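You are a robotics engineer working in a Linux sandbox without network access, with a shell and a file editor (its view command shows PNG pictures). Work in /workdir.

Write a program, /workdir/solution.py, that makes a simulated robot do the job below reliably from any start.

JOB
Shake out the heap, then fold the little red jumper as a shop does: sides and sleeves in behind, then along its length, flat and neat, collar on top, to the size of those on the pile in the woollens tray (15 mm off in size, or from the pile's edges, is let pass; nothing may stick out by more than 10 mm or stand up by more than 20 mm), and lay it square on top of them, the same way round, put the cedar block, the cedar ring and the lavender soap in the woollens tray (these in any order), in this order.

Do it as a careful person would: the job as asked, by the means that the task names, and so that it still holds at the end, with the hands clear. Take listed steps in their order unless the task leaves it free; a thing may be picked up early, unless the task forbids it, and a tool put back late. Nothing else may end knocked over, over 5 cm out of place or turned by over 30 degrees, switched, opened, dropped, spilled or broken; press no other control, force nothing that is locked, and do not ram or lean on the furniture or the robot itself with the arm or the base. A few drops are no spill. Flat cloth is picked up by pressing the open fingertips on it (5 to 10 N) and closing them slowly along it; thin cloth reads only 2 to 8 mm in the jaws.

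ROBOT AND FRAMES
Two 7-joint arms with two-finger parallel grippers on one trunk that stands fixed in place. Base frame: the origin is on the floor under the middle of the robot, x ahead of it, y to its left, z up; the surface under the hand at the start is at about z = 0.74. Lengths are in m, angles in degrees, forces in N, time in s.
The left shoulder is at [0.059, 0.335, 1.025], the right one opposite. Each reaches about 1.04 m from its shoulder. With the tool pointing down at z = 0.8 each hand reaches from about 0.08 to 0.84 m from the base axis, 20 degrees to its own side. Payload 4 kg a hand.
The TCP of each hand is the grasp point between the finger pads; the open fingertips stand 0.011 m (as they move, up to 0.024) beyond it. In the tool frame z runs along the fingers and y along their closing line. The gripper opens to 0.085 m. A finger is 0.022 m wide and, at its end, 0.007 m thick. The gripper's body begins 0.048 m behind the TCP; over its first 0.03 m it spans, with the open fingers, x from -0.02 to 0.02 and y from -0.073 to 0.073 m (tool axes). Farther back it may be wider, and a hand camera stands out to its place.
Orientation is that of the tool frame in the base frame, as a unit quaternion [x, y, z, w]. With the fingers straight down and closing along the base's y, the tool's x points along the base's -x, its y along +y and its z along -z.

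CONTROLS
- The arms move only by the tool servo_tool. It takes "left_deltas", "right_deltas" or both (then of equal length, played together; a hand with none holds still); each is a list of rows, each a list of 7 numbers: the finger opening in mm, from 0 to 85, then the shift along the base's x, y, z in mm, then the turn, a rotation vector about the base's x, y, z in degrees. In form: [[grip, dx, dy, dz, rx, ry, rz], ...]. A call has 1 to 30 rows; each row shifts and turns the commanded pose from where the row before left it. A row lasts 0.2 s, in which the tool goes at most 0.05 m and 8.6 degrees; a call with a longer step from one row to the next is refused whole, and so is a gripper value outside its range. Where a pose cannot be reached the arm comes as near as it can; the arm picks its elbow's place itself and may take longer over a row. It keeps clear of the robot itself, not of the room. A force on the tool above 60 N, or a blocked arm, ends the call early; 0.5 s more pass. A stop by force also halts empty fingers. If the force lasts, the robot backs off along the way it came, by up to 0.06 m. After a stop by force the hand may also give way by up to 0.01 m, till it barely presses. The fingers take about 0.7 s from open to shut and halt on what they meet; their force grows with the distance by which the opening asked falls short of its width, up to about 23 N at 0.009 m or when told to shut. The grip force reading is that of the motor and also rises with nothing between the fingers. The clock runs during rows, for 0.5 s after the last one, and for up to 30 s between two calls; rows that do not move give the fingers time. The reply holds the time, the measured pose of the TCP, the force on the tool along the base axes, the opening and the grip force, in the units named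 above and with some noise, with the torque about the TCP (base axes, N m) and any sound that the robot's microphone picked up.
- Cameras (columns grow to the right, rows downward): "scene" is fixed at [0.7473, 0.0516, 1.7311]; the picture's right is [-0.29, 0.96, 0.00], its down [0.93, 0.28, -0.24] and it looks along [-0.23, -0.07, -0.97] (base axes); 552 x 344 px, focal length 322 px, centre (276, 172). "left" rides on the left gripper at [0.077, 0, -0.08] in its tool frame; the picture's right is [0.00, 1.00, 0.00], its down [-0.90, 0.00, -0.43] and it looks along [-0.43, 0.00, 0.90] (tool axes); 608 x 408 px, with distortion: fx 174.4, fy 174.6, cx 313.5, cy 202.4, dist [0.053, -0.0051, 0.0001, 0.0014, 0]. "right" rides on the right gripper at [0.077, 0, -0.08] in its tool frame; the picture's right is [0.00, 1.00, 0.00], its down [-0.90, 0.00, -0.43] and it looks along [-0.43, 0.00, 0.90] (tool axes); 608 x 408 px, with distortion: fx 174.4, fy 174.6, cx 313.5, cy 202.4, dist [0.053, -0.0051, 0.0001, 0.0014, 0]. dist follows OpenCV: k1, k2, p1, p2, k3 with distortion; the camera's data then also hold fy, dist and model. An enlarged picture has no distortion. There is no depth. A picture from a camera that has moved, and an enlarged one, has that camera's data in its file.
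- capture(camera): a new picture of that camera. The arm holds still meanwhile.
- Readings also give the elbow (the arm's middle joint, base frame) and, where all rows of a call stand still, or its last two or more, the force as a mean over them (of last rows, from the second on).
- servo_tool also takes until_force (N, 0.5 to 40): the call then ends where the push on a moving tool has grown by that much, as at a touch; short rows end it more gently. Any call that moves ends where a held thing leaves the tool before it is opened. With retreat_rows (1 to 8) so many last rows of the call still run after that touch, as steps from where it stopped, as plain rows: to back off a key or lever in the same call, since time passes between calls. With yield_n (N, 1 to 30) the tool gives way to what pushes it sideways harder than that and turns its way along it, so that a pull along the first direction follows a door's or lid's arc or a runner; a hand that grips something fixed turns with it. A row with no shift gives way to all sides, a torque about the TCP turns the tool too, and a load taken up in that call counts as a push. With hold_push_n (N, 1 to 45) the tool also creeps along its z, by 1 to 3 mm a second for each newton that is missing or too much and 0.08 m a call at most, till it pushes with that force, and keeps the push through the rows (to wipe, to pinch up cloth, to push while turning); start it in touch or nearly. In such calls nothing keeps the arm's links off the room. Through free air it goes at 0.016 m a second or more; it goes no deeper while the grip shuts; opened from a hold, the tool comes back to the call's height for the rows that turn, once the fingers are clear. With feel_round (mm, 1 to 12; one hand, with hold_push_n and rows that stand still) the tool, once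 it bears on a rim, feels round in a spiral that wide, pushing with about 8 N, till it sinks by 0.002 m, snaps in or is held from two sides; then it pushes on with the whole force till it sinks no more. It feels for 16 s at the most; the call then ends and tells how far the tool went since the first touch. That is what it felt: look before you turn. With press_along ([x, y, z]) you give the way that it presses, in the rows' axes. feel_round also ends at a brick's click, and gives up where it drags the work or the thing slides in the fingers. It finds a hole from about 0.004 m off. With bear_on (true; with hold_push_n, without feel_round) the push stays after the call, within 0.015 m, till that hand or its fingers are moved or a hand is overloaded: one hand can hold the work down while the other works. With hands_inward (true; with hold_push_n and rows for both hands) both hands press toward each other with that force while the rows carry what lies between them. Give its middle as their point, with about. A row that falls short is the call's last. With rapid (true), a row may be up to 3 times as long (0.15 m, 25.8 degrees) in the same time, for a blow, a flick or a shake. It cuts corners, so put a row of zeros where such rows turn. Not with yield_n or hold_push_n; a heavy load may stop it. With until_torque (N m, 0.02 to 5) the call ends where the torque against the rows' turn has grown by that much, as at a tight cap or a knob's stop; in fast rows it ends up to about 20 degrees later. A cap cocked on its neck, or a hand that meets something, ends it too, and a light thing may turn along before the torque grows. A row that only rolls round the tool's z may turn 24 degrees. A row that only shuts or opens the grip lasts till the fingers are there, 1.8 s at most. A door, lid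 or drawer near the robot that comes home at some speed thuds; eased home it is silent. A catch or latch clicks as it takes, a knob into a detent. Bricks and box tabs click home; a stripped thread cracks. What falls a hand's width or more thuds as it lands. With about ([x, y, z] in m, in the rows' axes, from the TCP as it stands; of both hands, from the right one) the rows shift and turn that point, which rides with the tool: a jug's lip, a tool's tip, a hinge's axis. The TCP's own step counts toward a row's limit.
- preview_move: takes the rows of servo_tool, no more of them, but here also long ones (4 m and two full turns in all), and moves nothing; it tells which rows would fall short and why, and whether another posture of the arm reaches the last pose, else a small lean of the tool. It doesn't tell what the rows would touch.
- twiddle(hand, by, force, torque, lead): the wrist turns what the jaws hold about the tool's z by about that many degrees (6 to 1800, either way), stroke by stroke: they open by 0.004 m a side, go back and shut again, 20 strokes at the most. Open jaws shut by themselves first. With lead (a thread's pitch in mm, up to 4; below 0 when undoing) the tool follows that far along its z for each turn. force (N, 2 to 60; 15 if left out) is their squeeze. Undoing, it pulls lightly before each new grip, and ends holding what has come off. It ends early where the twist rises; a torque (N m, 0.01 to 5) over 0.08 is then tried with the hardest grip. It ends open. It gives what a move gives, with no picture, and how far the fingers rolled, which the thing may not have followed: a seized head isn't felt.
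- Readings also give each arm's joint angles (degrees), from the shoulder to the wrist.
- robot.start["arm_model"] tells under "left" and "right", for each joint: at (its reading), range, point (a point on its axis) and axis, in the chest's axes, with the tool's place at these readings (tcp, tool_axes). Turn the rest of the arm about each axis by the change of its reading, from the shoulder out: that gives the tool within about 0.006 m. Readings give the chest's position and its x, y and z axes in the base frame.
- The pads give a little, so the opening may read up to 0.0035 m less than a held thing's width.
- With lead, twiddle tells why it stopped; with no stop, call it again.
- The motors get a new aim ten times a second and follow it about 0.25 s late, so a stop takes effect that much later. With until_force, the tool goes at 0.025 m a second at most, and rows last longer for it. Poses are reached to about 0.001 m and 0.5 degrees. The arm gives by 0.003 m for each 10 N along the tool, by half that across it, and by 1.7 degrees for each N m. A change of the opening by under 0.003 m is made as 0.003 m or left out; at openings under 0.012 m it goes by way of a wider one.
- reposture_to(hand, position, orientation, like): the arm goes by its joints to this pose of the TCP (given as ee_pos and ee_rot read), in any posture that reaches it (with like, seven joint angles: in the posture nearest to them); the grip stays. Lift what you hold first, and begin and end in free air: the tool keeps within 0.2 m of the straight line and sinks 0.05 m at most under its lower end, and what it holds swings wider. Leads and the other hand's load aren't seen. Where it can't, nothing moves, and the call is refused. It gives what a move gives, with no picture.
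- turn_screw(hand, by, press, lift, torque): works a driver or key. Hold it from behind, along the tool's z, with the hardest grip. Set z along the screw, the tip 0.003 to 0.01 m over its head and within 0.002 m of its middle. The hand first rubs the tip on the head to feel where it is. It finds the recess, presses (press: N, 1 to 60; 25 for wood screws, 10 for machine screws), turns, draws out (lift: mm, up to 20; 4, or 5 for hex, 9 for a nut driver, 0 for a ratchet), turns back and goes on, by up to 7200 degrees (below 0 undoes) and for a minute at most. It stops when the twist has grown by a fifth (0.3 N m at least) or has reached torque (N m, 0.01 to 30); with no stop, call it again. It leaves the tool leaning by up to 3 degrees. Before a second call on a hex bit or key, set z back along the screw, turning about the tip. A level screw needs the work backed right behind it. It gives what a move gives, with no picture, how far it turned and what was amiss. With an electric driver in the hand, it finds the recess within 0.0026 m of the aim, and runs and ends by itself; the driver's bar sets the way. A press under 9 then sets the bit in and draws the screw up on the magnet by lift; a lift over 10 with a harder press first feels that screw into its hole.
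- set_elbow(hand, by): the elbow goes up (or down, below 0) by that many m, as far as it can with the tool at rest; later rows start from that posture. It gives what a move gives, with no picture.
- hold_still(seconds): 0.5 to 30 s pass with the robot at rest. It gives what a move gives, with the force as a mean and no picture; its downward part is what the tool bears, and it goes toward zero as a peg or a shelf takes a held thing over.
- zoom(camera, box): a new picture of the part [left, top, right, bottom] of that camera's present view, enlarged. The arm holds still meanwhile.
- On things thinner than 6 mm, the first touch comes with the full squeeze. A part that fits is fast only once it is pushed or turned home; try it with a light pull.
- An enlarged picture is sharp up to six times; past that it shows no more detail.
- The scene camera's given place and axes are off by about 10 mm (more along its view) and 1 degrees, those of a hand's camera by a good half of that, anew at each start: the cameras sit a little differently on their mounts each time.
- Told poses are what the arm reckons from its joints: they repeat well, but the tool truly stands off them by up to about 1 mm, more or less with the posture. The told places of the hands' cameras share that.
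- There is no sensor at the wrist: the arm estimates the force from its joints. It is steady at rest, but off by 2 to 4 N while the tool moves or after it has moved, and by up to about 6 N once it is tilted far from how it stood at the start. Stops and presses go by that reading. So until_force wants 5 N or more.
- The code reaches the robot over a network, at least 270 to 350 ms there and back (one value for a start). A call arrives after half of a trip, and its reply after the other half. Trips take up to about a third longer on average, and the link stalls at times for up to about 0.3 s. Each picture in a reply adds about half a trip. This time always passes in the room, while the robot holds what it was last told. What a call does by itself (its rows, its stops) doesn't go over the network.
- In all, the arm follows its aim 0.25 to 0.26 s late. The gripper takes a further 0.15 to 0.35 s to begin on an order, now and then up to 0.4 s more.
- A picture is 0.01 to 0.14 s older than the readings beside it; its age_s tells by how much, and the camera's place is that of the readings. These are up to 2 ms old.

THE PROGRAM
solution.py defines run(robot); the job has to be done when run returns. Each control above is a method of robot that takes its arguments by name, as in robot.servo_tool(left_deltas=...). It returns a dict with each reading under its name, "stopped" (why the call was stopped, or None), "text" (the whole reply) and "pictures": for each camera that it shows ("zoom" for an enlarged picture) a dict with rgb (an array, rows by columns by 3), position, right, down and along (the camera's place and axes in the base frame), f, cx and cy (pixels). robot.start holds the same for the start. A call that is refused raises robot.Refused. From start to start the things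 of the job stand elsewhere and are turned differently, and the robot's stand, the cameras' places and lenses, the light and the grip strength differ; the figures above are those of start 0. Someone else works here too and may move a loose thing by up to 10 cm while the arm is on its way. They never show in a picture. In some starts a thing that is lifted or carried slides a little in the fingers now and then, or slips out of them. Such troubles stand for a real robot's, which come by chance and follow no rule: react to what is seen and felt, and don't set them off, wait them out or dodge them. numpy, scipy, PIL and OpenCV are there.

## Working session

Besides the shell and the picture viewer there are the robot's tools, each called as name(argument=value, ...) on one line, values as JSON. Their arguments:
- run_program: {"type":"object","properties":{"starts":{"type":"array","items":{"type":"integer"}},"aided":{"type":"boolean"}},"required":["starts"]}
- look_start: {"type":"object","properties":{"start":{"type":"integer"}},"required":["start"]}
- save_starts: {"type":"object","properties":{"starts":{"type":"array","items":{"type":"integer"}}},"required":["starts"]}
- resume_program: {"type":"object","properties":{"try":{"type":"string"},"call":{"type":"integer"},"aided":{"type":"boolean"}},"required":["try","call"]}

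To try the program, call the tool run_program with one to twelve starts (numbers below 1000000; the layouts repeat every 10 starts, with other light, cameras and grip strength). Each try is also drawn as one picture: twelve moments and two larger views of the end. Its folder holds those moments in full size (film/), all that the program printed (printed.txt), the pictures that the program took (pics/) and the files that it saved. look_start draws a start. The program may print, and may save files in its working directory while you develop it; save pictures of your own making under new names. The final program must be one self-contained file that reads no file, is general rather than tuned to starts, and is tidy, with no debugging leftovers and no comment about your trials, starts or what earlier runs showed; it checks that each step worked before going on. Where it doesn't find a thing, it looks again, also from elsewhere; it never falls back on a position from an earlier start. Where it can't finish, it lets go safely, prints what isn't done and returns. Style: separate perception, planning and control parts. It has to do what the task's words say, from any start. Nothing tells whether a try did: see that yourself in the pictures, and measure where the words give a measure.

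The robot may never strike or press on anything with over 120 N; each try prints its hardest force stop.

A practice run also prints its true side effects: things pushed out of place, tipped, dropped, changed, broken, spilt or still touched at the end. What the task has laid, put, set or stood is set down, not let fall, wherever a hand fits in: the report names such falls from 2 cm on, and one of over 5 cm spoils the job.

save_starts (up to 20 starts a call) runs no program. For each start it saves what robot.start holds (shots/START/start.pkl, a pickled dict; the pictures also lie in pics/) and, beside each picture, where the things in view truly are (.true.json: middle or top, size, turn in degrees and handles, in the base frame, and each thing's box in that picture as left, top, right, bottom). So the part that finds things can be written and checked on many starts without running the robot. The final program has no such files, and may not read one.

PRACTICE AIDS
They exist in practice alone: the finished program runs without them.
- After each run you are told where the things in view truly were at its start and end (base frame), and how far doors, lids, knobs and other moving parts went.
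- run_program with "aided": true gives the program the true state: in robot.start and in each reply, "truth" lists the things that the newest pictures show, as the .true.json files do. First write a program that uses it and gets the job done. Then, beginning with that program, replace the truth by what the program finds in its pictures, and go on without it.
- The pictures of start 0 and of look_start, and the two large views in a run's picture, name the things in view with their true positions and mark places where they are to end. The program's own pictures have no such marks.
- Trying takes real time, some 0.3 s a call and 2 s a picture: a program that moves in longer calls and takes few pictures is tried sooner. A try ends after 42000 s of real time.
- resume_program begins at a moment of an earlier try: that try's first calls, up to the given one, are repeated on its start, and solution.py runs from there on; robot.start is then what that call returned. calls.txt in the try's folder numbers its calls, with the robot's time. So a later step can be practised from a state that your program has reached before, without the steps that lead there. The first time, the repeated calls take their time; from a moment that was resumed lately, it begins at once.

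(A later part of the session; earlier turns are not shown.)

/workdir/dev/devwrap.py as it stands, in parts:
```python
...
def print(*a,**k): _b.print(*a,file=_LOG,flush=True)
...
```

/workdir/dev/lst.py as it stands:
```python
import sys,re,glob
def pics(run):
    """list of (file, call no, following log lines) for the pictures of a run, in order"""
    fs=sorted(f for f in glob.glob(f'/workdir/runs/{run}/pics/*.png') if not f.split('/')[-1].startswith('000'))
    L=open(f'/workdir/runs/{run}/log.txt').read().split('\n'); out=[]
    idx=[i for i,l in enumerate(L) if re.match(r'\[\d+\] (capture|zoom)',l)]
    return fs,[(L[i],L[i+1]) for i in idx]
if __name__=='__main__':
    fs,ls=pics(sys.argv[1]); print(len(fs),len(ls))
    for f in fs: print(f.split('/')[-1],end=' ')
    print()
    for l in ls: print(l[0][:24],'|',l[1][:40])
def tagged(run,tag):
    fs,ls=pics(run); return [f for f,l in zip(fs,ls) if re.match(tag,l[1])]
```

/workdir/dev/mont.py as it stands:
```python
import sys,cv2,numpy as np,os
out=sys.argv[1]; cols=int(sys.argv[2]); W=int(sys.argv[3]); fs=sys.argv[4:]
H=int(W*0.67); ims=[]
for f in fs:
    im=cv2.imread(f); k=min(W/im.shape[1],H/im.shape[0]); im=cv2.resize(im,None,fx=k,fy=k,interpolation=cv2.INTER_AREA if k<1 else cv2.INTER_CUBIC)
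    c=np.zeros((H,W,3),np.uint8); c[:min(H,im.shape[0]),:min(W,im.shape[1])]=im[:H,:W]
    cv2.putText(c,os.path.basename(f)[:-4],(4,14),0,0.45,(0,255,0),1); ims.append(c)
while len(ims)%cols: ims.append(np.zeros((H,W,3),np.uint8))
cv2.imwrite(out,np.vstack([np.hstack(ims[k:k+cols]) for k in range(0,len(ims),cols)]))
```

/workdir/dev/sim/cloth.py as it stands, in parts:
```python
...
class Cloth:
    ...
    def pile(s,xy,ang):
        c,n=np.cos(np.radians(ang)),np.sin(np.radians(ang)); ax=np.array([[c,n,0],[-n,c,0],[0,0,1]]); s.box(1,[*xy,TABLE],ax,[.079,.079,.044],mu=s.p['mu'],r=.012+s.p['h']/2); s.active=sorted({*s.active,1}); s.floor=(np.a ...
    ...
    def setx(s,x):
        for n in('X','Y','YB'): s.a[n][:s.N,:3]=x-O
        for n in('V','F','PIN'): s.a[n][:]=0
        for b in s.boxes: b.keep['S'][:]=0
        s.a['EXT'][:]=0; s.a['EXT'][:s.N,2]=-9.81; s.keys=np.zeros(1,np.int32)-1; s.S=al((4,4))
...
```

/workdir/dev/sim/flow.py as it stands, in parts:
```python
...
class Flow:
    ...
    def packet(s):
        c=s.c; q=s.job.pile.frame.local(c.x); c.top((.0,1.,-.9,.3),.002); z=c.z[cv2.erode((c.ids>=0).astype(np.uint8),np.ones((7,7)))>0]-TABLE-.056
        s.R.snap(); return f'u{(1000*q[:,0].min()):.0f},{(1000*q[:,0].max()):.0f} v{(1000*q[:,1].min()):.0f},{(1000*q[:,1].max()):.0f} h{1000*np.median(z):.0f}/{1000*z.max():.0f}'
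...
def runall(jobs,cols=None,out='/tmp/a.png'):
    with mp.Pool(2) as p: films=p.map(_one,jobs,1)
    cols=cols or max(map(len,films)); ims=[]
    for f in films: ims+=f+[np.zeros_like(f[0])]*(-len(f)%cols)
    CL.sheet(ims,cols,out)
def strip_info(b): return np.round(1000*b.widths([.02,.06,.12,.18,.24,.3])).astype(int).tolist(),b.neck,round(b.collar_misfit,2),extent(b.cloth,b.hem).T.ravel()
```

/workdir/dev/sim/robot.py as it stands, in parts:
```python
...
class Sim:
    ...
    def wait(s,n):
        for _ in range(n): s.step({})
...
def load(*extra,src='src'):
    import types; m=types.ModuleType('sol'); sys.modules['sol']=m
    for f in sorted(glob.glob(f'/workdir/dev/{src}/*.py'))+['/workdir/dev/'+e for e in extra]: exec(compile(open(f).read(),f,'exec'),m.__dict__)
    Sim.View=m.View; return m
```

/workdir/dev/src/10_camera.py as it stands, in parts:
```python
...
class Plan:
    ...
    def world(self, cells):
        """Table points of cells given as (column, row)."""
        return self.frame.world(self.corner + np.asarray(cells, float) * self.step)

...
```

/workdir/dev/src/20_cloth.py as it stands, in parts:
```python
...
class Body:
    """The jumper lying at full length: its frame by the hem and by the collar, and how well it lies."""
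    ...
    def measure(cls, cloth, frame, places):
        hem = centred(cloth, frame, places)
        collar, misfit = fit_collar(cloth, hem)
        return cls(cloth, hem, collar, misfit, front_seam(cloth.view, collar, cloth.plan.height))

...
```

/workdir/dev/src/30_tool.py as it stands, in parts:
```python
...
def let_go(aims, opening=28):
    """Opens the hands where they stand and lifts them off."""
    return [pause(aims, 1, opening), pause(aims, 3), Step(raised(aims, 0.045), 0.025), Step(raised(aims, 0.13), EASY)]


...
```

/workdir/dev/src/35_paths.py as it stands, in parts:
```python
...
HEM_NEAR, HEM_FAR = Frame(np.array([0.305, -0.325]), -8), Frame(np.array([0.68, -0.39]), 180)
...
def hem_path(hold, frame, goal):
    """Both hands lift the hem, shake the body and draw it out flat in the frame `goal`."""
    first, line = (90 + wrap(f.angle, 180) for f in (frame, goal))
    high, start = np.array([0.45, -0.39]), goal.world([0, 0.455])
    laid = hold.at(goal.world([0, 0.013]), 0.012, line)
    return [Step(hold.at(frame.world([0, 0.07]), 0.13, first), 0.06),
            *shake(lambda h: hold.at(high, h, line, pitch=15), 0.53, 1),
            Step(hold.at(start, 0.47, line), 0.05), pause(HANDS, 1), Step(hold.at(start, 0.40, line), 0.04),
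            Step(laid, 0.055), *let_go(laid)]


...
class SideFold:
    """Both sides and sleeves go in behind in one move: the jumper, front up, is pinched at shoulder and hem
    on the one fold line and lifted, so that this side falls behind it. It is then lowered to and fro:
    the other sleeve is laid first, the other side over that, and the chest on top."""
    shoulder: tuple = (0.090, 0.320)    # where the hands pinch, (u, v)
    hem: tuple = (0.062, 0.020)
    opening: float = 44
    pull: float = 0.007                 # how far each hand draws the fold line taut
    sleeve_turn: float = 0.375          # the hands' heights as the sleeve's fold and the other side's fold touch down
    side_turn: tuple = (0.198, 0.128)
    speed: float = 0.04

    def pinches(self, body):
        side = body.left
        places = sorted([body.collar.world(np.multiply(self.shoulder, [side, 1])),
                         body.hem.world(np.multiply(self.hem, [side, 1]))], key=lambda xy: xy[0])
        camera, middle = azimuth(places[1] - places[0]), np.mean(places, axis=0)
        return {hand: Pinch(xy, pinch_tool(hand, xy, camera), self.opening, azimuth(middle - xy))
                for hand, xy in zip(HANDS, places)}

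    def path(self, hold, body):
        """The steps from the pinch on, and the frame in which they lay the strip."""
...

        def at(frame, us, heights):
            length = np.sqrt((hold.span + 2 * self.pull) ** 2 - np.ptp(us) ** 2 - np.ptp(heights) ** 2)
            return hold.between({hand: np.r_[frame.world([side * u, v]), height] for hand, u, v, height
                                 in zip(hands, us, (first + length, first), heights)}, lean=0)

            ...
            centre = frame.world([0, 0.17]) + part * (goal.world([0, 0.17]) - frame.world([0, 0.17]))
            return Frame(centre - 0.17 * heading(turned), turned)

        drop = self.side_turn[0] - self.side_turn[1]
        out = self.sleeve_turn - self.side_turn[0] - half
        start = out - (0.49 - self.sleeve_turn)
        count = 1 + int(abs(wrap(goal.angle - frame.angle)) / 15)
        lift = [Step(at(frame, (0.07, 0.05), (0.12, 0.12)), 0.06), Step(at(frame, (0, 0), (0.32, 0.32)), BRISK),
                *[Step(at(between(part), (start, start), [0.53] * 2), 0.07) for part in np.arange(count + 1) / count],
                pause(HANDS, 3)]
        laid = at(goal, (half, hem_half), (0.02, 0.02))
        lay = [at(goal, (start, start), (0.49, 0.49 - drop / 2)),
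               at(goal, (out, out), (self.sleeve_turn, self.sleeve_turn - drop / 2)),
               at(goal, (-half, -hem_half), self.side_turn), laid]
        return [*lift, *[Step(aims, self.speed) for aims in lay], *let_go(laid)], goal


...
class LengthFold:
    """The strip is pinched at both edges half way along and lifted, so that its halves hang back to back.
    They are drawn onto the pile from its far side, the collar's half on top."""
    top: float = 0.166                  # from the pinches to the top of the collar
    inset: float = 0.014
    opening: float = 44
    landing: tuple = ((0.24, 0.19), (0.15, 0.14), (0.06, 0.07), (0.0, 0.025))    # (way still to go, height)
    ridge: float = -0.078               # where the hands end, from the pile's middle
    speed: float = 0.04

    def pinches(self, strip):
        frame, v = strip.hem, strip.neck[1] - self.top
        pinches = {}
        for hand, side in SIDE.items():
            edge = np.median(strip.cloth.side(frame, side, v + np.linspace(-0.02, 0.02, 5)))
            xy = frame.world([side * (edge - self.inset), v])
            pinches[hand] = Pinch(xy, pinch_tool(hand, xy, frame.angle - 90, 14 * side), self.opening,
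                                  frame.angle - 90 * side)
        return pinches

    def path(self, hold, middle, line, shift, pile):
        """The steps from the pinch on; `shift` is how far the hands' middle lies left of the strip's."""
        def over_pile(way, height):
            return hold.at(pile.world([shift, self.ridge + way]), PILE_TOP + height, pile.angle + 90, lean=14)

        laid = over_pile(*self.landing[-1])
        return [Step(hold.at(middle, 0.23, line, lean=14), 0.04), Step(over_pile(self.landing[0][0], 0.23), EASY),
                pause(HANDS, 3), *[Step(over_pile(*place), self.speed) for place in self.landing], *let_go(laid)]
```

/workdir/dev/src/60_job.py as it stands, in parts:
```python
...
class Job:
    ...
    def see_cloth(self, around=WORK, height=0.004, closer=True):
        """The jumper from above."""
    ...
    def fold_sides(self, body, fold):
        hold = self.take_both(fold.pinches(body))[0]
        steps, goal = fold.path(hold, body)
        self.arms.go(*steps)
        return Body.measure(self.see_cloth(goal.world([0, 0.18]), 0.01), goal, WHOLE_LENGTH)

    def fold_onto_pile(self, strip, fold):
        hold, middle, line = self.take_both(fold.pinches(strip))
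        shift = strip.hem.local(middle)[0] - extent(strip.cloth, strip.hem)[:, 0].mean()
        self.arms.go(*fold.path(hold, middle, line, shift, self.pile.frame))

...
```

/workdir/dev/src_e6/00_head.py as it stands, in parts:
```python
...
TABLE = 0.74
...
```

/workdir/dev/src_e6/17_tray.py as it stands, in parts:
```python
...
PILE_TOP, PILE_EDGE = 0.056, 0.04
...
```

View /tmp/a.png

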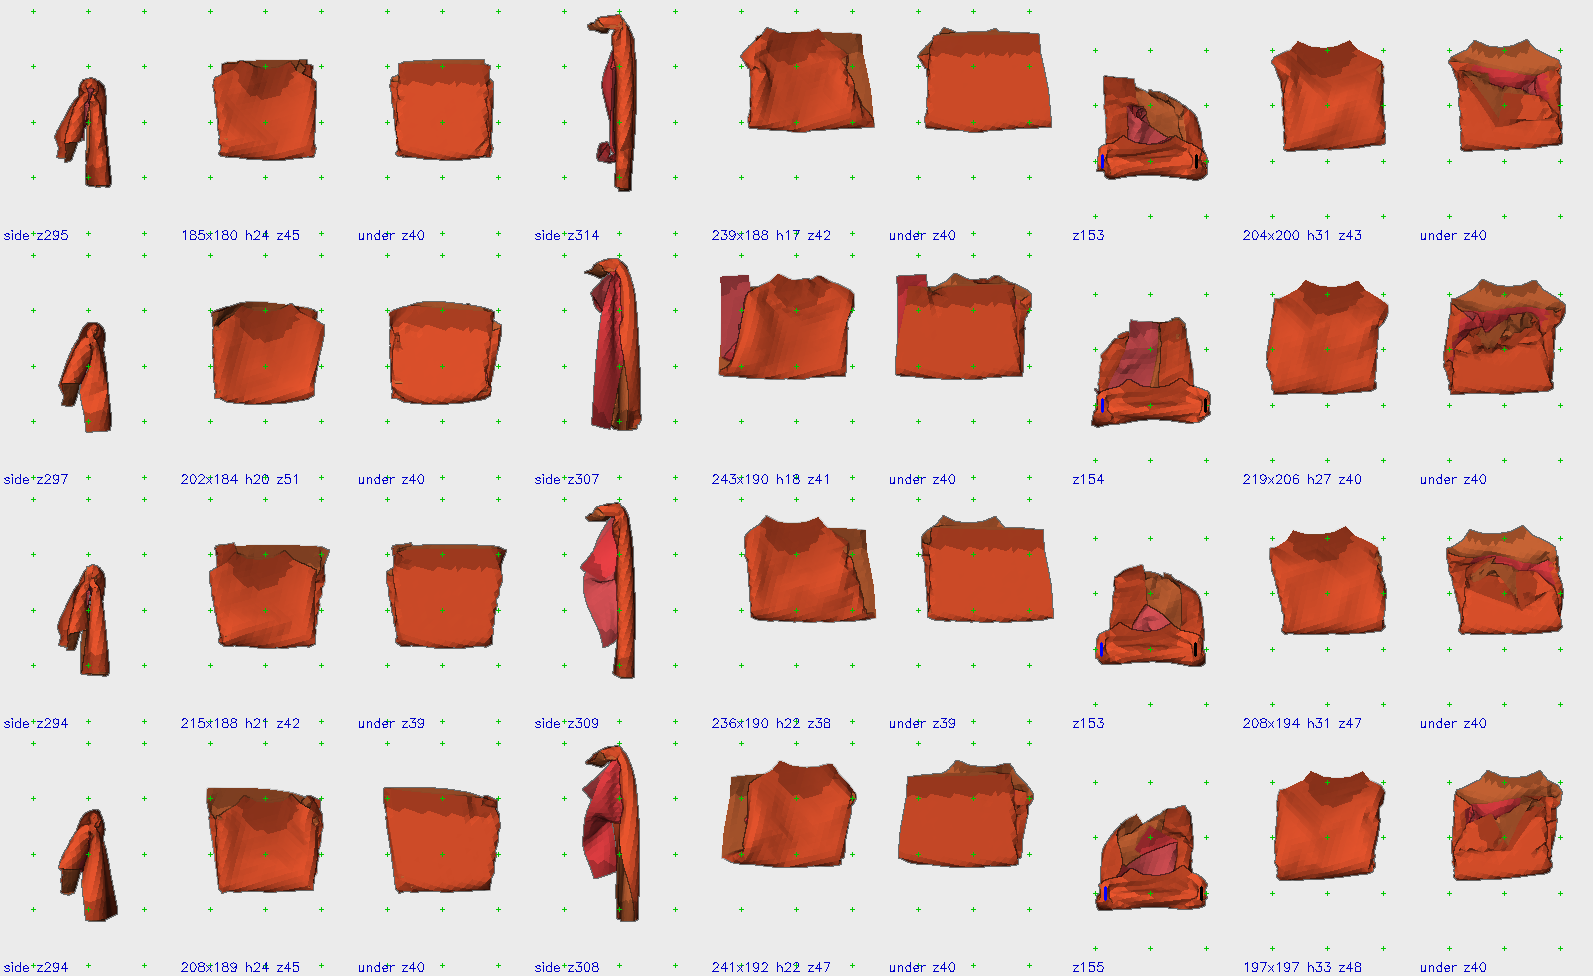

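```bash
cd /workdir/dev; python - <<'E'
p='src/35_paths.py'; s=open(p).read()
s=s.replace('''    speed: float = 0.04

    def pinches(self, body):''','''    sleeve_shift: float = 0.03          # how far toward the hem the sleeve is laid
    speed: float = 0.04

    def pinches(self, body):''')
s=s.replace("def at(frame, us, heights):","def at(frame, us, heights, shift=0.0):").replace("frame.world([side * u, v]), height]","frame.world([side * u, v - shift]), height]")
s=s.replace("[0.53] * 2), 0.07) for part in np.arange(count + 1) / count],","[0.53] * 2, part * self.sleeve_shift), 0.07)\n                  for part in np.arange(count + 1) / count],")
s=s.replace("(0.49, 0.49 - drop / 2)),","(0.49, 0.49 - drop / 2), self.sleeve_shift),").replace("self.sleeve_turn - drop / 2)),","self.sleeve_turn - drop / 2), self.sleeve_shift),")
s=s.replace("    opening: float = 44\n    landing","    opening: float = 70\n    lean: float = 14\n    squeeze: float = 0.0\n    landing").replace("    top: float = 0.166 ","    top: float = 0.158 ")
s=s.replace('''            return hold.at(pile.world([shift, self.ridge + way]), PILE_TOP + height, pile.angle + 90, lean=14)
''','''            held = replace(hold, span=hold.span - self.squeeze * (way > 0))
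            return held.at(pile.world([shift, self.ridge + way]), PILE_TOP + height, pile.angle + 90, lean=self.lean)
''').replace("line, lean=14)","line, lean=self.lean)").replace("ridge: float = -0.078","ridge: float = -0.066").replace("*let_go(laid)]\n","*let_go(laid)]\n")
open(p,'w').write(s)
E
cd sim; cat > f3.py <<'E'
from flow import *
def flat(L,k):
    L.c.setx(pickle.load(open(f'/tmp/flat{k}.pkl','rb'))); L.R.H.calm=0; L.R.wait(2); j=L.job
    return Body.measure(j.see_cloth(),(HEM_NEAR,HEM_FAR)[k%2],BELOW_ARMS)
def view(L,F,box=(.29,.61,-.15,.17)):
    R=L.R; R.film.append(L.c.top(box,.002,'')); x=L.c.x.copy(); x[:,2]=2*TABLE+.14-x[:,2]; R.film.append(L.c.top(box,.002,'under',x))
def run(L,k,J={},K={}):
    j=L.job; body=flat(L,k); st=j.fold_sides(body,SideFold(**J)); w=strip_info(st)[0]
    L.c.pile(j.pile.frame.origin,j.pile.frame.angle); j.fold_onto_pile(st,LengthFold(**K)); r=L.packet(); L.R.film=[]; view(L,0); return w,r
if __name__=='__main__':
    N=dict(shoulder=(.083,.322),hem=(.056,.02),side_turn=(.18,.115),sleeve_turn=.355)
    P=dict(shoulder=(.080,.322),hem=(.07,.02),side_turn=(.172,.14),sleeve_turn=.345)
    V=[({},{}),(N,{}),(P,{}),(N,dict(inset=.025)),(N,dict(lean=25)),(N,dict(squeeze=.012))]
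    runall([(run,dict(k=k,J=J,K=K)) for J,K in V for k in(2,3,6,7,8)],2)
    im=cv2.imread('/tmp/a.png'); n=len(V)*5; h=im.shape[0]//n; t=[im[i*h:(i+1)*h] for i in range(n)]; cv2.imwrite('/tmp/a.png',np.vstack([np.hstack(t[i:i+5]) for i in range(0,n,5)]))
E
OMP_NUM_THREADS=1 python f3.py | sed -E "s/'J': \{[^}]*\}//"
```

```text
run {'k': 2, , 'K': {}} ([153, 158, 167, 172, 175, 184], 'u-105,95 v-116,66 h25/40') (23s)
run {'k': 3, , 'K': {}} ([156, 164, 170, 178, 184, 190], 'u-96,112 v-116,71 h22/44') (24s)
run {'k': 6, , 'K': {}} ([148, 155, 167, 172, 175, 184], 'u-113,89 v-120,63 h21/38') (28s)
run {'k': 7, , 'K': {}} ([145, 157, 163, 174, 176, 189], 'u-99,111 v-113,74 h22/52') (30s)
run {'k': 8, , 'K': {}} ([160, 159, 167, 163, 173, 177], 'u-112,119 v-113,81 h23/38') (21s)
run {'k': 2, , 'K': {}} ([147, 151, 153, 160, 162, 169], 'u-114,83 v-116,73 h23/44') (23s)
run {'k': 3, , 'K': {}} ([149, 153, 152, 161, 160, 171], 'u-93,106 v-113,69 h27/50') (23s)
run {'k': 6, , 'K': {}} ([144, 148, 153, 159, 161, 167], 'u-105,84 v-114,69 h26/45') (23s)
run {'k': 7, , 'K': {}} ([154, 150, 155, 164, 160, 170], 'u-99,109 v-109,75 h22/54') (25s)
run {'k': 8, , 'K': {}} ([149, 152, 153, 159, 159, 168], 'u-113,96 v-118,68 h22/39') (22s)
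run {'k': 2, , 'K': {}} ([164, 161, 157, 153, 162, 156], 'u-114,92 v-114,80 h23/50') (22s)
run {'k': 3, , 'K': {}} ([173, 169, 165, 166, 162, 164], 'u-90,114 v-117,65 h21/49') (24s)
run {'k': 6, , 'K': {}} ([161, 160, 158, 159, 160, 169], 'u-110,78 v-118,65 h25/42') (23s)
run {'k': 7, , 'K': {}} ([177, 166, 170, 170, 170, 175], 'u-89,113 v-115,75 h21/53') (25s)
run {'k': 8, , 'K': {}} ([161, 163, 163, 166, 164, 167], 'u-116,96 v-117,67 h23/44') (25s)
run {'k': 2, , 'K': {'inset': 0.025}} ([147, 151, 153, 160, 162, 169], 'u-115,85 v-116,66 h24/42') (23s)
run {'k': 3, , 'K': {'inset': 0.025}} ([149, 153, 152, 161, 160, 171], 'u-92,99 v-111,68 h26/54') (25s)
run {'k': 6, , 'K': {'inset': 0.025}} ([144, 148, 153, 159, 161, 167], 'u-115,82 v-110,74 h25/48') (24s)
run {'k': 7, , 'K': {'inset': 0.025}} ([154, 150, 155, 164, 160, 170], 'u-87,104 v-109,76 h26/52') (25s)
run {'k': 8, , 'K': {'inset': 0.025}} ([149, 152, 153, 159, 159, 168], 'u-115,85 v-111,72 h23/49') (22s)
run {'k': 2, , 'K': {'lean': 25}} ([147, 151, 153, 160, 162, 169], 'u-114,81 v-120,73 h23/42') (21s)
run {'k': 3, , 'K': {'lean': 25}} ([149, 153, 152, 161, 160, 171], 'u-90,98 v-118,68 h26/52') (22s)
run {'k': 6, , 'K': {'lean': 25}} ([144, 148, 153, 159, 161, 167], 'u-99,80 v-117,68 h26/47') (23s)
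run {'k': 7, , 'K': {'lean': 25}} ([154, 150, 155, 164, 160, 170], 'u-86,109 v-109,79 h23/57') (25s)
run {'k': 8, , 'K': {'lean': 25}} ([149, 152, 153, 159, 159, 168], 'u-100,80 v-116,67 h25/42') (23s)
run {'k': 2, , 'K': {'squeeze': 0.012}} ([147, 151, 153, 160, 162, 169], 'u-110,86 v-119,69 h25/42') (22s)
run {'k': 3, , 'K': {'squeeze': 0.012}} ([149, 153, 152, 161, 160, 171], 'u-93,100 v-114,64 h29/51') (24s)
run {'k': 6, , 'K': {'squeeze': 0.012}} ([144, 148, 153, 159, 161, 167], 'u-97,87 v-115,65 h29/48') (23s)
run {'k': 8, , 'K': {'squeeze': 0.012}} ([149, 152, 153, 159, 159, 168], 'u-112,93 v-113,69 h25/48') (23s)
run {'k': 7, , 'K': {'squeeze': 0.012}} ([154, 150, 155, 164, 160, 170], 'u-98,109 v-111,75 h21/53') (26s)
```

View /tmp/a.png

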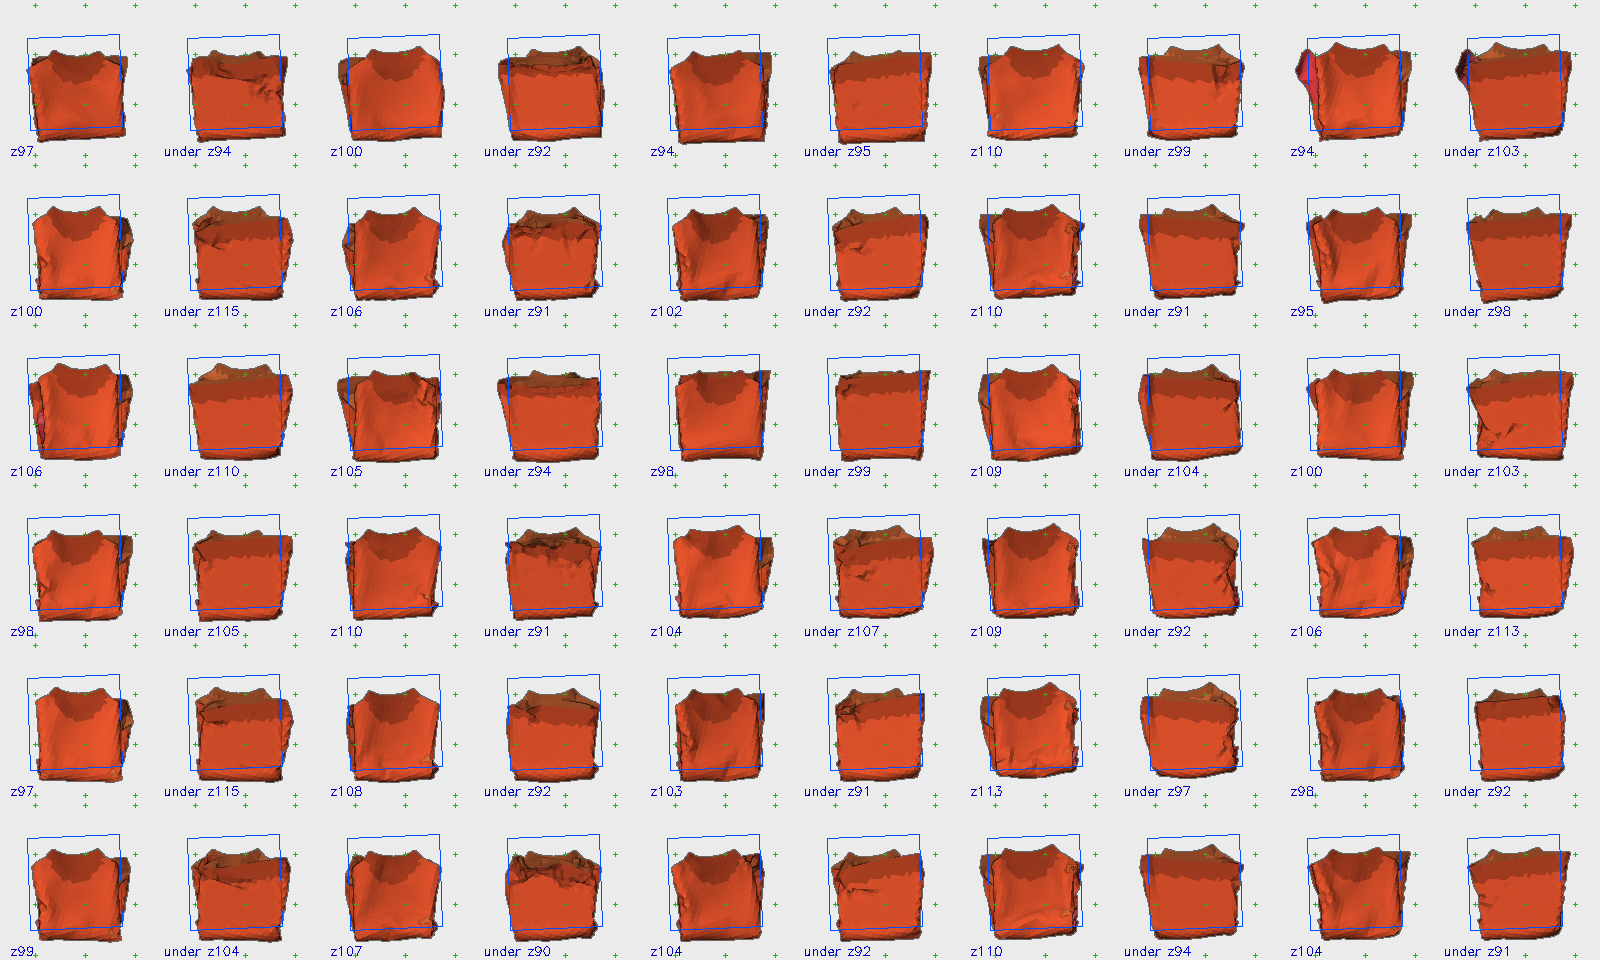

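```bash
cd /workdir/runs; grep -h "^final" 011_start*/log.txt | cut -c1-900 | head -4; cd /workdir/dev; cat > /tmp/v1.py <<'E'
import sys; sys.path.insert(0,'/workdir/dev')
from lst import *
out=[]
for k in (2,3,6,7,10):
    fs,ls=pics(f'011_start{k}')
    i=[i for i,l in enumerate(ls) if l[1].startswith('packet')]
    if i: out+=[fs[i[0]-2],fs[i[0]],fs[i[0]+1],fs[i[0]+3],fs[i[0]+5]]
print(' '.join(out))
E
python mont.py /tmp/a.png 5 380 $(python /tmp/v1.py); grep -A8 "^packet" /workdir/runs/011_start{2,3,6}/log.txt | cut -c1-260
```

```text
final {'name': 'little red jumper', 'centre': [0.386, -0.021, 0.794], 'corners': [[0.373, 0.087, 0.806], [0.309, -0.122, 0.751], [0.518, -0.036, 0.798], [0.505, 0.131, 0.809]], 'top_z': 0.846, 'own_corners': [[0.312, -0.037, 0.75], [0.4, -0.073, 0.78], [0.367, -0.065, 0.771], [0.429, -0.047, 0.799]], 'lies_open': 0.28, 'neck': [0.371, -0.105, 0.742]} {'name': 'folded jumper', 'centre': [0.435, 0.045, 0.783], 'size': [0.184, 0.183, 0.026], 'yaw': -87.0, 'tilt': 0, 'foot_top_z': [0.771, 0.796]}
final {'name': 'little red jumper', 'centre': [0.385, -0.021, 0.794], 'corners': [[0.372, 0.088, 0.801], [0.309, -0.122, 0.751], [0.517, -0.037, 0.798], [0.504, 0.132, 0.809]], 'top_z': 0.845, 'own_corners': [[0.312, -0.037, 0.75], [0.4, -0.073, 0.78], [0.367, -0.065, 0.771], [0.429, -0.047, 0.799]], 'lies_open': 0.28, 'neck': [0.371, -0.105, 0.742]} {'name': 'folded jumper', 'centre': [0.435, 0.045, 0.783], 'size': [0.184, 0.183, 0.026], 'yaw': -87.0, 'tilt': 0, 'foot_top_z': [0.771, 0.796]}
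final {'name': 'little red jumper', 'centre': [0.418, -0.017, 0.806], 'corners': [[0.387, 0.072, 0.803], [0.302, -0.112, 0.748], [0.527, -0.044, 0.819], [0.514, 0.075, 0.816]], 'top_z': 0.849, 'own_corners': [[0.394, -0.098, 0.744], [0.406, -0.089, 0.765], [0.512, 0.027, 0.817], [0.502, -0.001, 0.804]], 'lies_open': 0.22, 'neck': [0.443, 0.031, 0.824]} {'name': 'folded jumper', 'centre': [0.434, 0.019, 0.783], 'size': [0.184, 0.183, 0.026], 'yaw': -92.0, 'tilt': 0, 'foot_top_z': [0.771, 0.796]}
final {'name': 'little red jumper', 'centre': [0.418, -0.017, 0.805], 'corners': [[0.386, 0.072, 0.801], [0.302, -0.112, 0.747], [0.527, -0.045, 0.818], [0.514, 0.075, 0.816]], 'top_z': 0.849, 'own_corners': [[0.394, -0.098, 0.744], [0.406, -0.089, 0.765], [0.513, 0.027, 0.815], [0.502, -0.001, 0.803]], 'lies_open': 0.22, 'neck': [0.443, 0.031, 0.823]} {'name': 'folded jumper', 'centre': [0.434, 0.019, 0.783], 'size': [0.184, 0.183, 0.026], 'yaw': -92.0, 'tilt': 0, 'foot_top_z': [0.771, 0.796]}
/workdir/runs/011_start2/log.txt:packet [0.27 0.27] [0.27 0.27] 0.296
/workdir/runs/011_start2/log.txt-[137] servo n9r 24s t=376.0 L[0.439,-0.334,0.801] w48.4 F[-0.2,0.8,-0.8] q[43,67,-36,53,29,46,15] R[0.453,-0.483,0.803] w48.4 F[-0.9,1.3,0.6] q[-71,92,-102,95,69,94,68]
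/workdir/runs/011_start2/log.txt-[138] servo n9 75s t=379.6 L[0.439,-0.334,0.766] w0.0 F[-0.4,2.2,4.1] q[43,69,-35,55,30,42,15] R[0.452,-0.483,0.766] w4.4 F[-0.4,-1.7,4.2] q[-72,96,-99,96,72,92,69]
/workdir/runs/011_start2/log.txt-[139] servo n11 83s t=383.4 L[0.446,-0.334,0.798] w62.0 F[-0.6,0.2,1.0] q[43,67,-35,52,28,46,17]
/workdir/runs/011_start2/log.txt-[140] servo n10 96s t=387.4 L[0.445,-0.334,0.766] w2.0 F[-2.7,0.4,5.1] q[42,70,-36,53,30,43,16]
/workdir/runs/011_start2/log.txt-[141] servo n11 86s t=391.4 L[0.51,-0.203,1.027] w2.0 F[0.7,1.1,0.3] q[18,44,-49,68,21,48,28] R[0.512,-0.356,1.03] w4.4 F[-0.5,1.2,-0.5] q[-57,63,-102,81,42,91,59]
/workdir/runs/011_start2/log.txt-[142] servo n10 80s t=395.0 L[0.339,0.102,1.033] w2.0 F[-1.2,-1.5,0.6] q[-50,24,-91,111,4,54,58] R[0.328,-0.049,1.034] w4.4 F[-0.5,0.4,-0.3] q[-37,36,-102,112,30,53,10]
/workdir/runs/011_start2/log.txt-[143] zoom scene
/workdir/runs/011_start2/log.txt-[144] servo n10 81s t=398.4 L[0.481,0.093,0.874] w2.0 F[-1.5,3.2,1.3] q[-22,47,-58,102,22,40,58] R[0.47,-0.058,0.876] w4.4 F[-1.7,1.9,1.0] q[-23,55,-73,106,49,42,18]
--
/workdir/runs/011_start3/log.txt:packet [0.09 0.09] [0.09 0.09] 0.15800000000000003
/workdir/runs/011_start3/log.txt-[145] servo n9r 6s t=393.9 L[0.597,-0.32,0.8] w56.7 F[-1.2,-0.6,1.6] q[35,75,-32,35,11,46,38] R[0.547,-0.462,0.8] w56.4 F[1.2,1.0,0.7] q[-66,79,-84,92,61,67,49]
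/workdir/runs/011_start3/log.txt-[146] servo n10 71s t=397.4 L[0.597,-0.319,0.765] w2.4 F[-0.1,1.3,2.6] q[35,78,-32,35,11,43,40] R[0.546,-0.464,0.766] w0.0 F[0.8,-0.2,5.4] q[-66,81,-81,92,64,64,49]
/workdir/runs/011_start3/log.txt-[147] servo n11 108s t=401.4 R[0.54,-0.458,0.795] w69.9 F[1.3,1.3,1.2] q[-67,79,-83,93,61,66,48]
/workdir/runs/011_start3/log.txt-[148] servo n10 105s t=405.8 R[0.54,-0.461,0.766] w0.0 F[1.6,1.1,0.0] q[-67,81,-80,94,63,63,49]
/workdir/runs/011_start3/log.txt-     text: stopped in row 10 (right hand): the held thing left the tool; the commanded pose is now the measured one
/workdir/runs/011_start3/log.txt-[149] servo n2 34s t=407.0 R[0.54,-0.461,0.766] w0.0 F[1.7,1.0,-0.6] q[-67,81,-80,94,63,63,49]
/workdir/runs/011_start3/log.txt-[150] servo n11r 107s t=410.6 R[0.534,-0.455,0.791] w80.1 F[1.0,1.9,1.8] q[-67,78,-82,95,61,64,48]
/workdir/runs/011_start3/log.txt-[151] servo n10 141s t=415.3 R[0.533,-0.459,0.766] w0.0 F[0.6,0.7,-0.2] q[-67,80,-80,95,63,62,48]
--
/workdir/runs/011_start6/log.txt:packet [0.129 0.131] [0.284 0.306] 0.21300000000000002
/workdir/runs/011_start6/log.txt-[190] servo n9r 6s t=526.6 L[0.444,-0.32,0.805] w56.0 F[-2.1,-2.3,1.6] q[46,61,-30,64,43,38,-5] R[0.44,-0.47,0.806] w56.4 F[-1.3,0.4,1.2] q[-76,99,-110,107,76,92,62]
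/workdir/runs/011_start6/log.txt-[191] servo n10 192s t=536.2 L[0.444,-0.318,0.766] w0.0 F[-1.4,0.1,3.1] q[47,64,-28,66,44,33,-6] R[0.439,-0.471,0.767] w3.6 F[-2.1,1.1,1.3] q[-77,103,-106,108,80,90,64]
/workdir/runs/011_start6/log.txt-[192] servo n11 94s t=540.0 L[0.452,-0.319,0.802] w69.9 F[-2.2,-1.8,-1.4] q[46,62,-30,63,43,38,-4]
/workdir/runs/011_start6/log.txt-[193] servo n10 108s t=544.2 L[0.451,-0.318,0.767] w0.0 F[0.0,-2.1,3.2] q[46,64,-28,65,44,33,-6]
/workdir/runs/011_start6/log.txt-[194] servo n11 137s t=548.5 L[0.46,-0.32,0.799] w80.0 F[-1.7,-1.4,-0.2] q[46,62,-29,62,41,37,-1]
/workdir/runs/011_start6/log.txt-[195] servo n10 113s t=552.6 L[0.458,-0.319,0.768] w8.4 F[-1.3,-0.7,4.6] q[46,65,-29,64,44,34,-4]
/workdir/runs/011_start6/log.txt-[196] servo n11 84s t=556.5 L[0.545,-0.224,1.026] w2.5 F[-0.8,-1.5,-1.3] q[18,50,-54,62,27,49,23] R[0.531,-0.383,1.028] w3.6 F[-2.8,0.3,-0.1] q[-56,70,-111,78,52,97,55]
/workdir/runs/011_start6/log.txt-[197] servo n11 82s t=560.3 L[0.344,0.106,1.033] w2.5 F[-1.6,-1.3,-1.4] q[-52,32,-101,114,19,52,51] R[0.357,-0.05,1.033] w3.6 F[-1.5,0.6,-1.9] q[-29,50,-105,105,41,66,3]Traceback (most recent call last):
  File "/workdir/dev/mont.py", line 9, in <module>
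    cv2.imwrite(out,np.vstack([np.hstack(ims[k:k+cols]) for k in range(0,len(ims),cols)]))
                    ~~~~~~~~~^^^^^^^^^^^^^^^^^^^^^^^^^^^^^^^^^^^^^^^^^^^^^^^^^^^^^^^^^^^^
    return _nx.concatenate(arrs, 0, dtype=dtype, casting=casting)
           ~~~~~~~~~~~~~~~^^^^^^^^^^^^^^^^^^^^^^^^^^^^^^^^^^^^^^^
ValueError: need at least one array to concatenate
```

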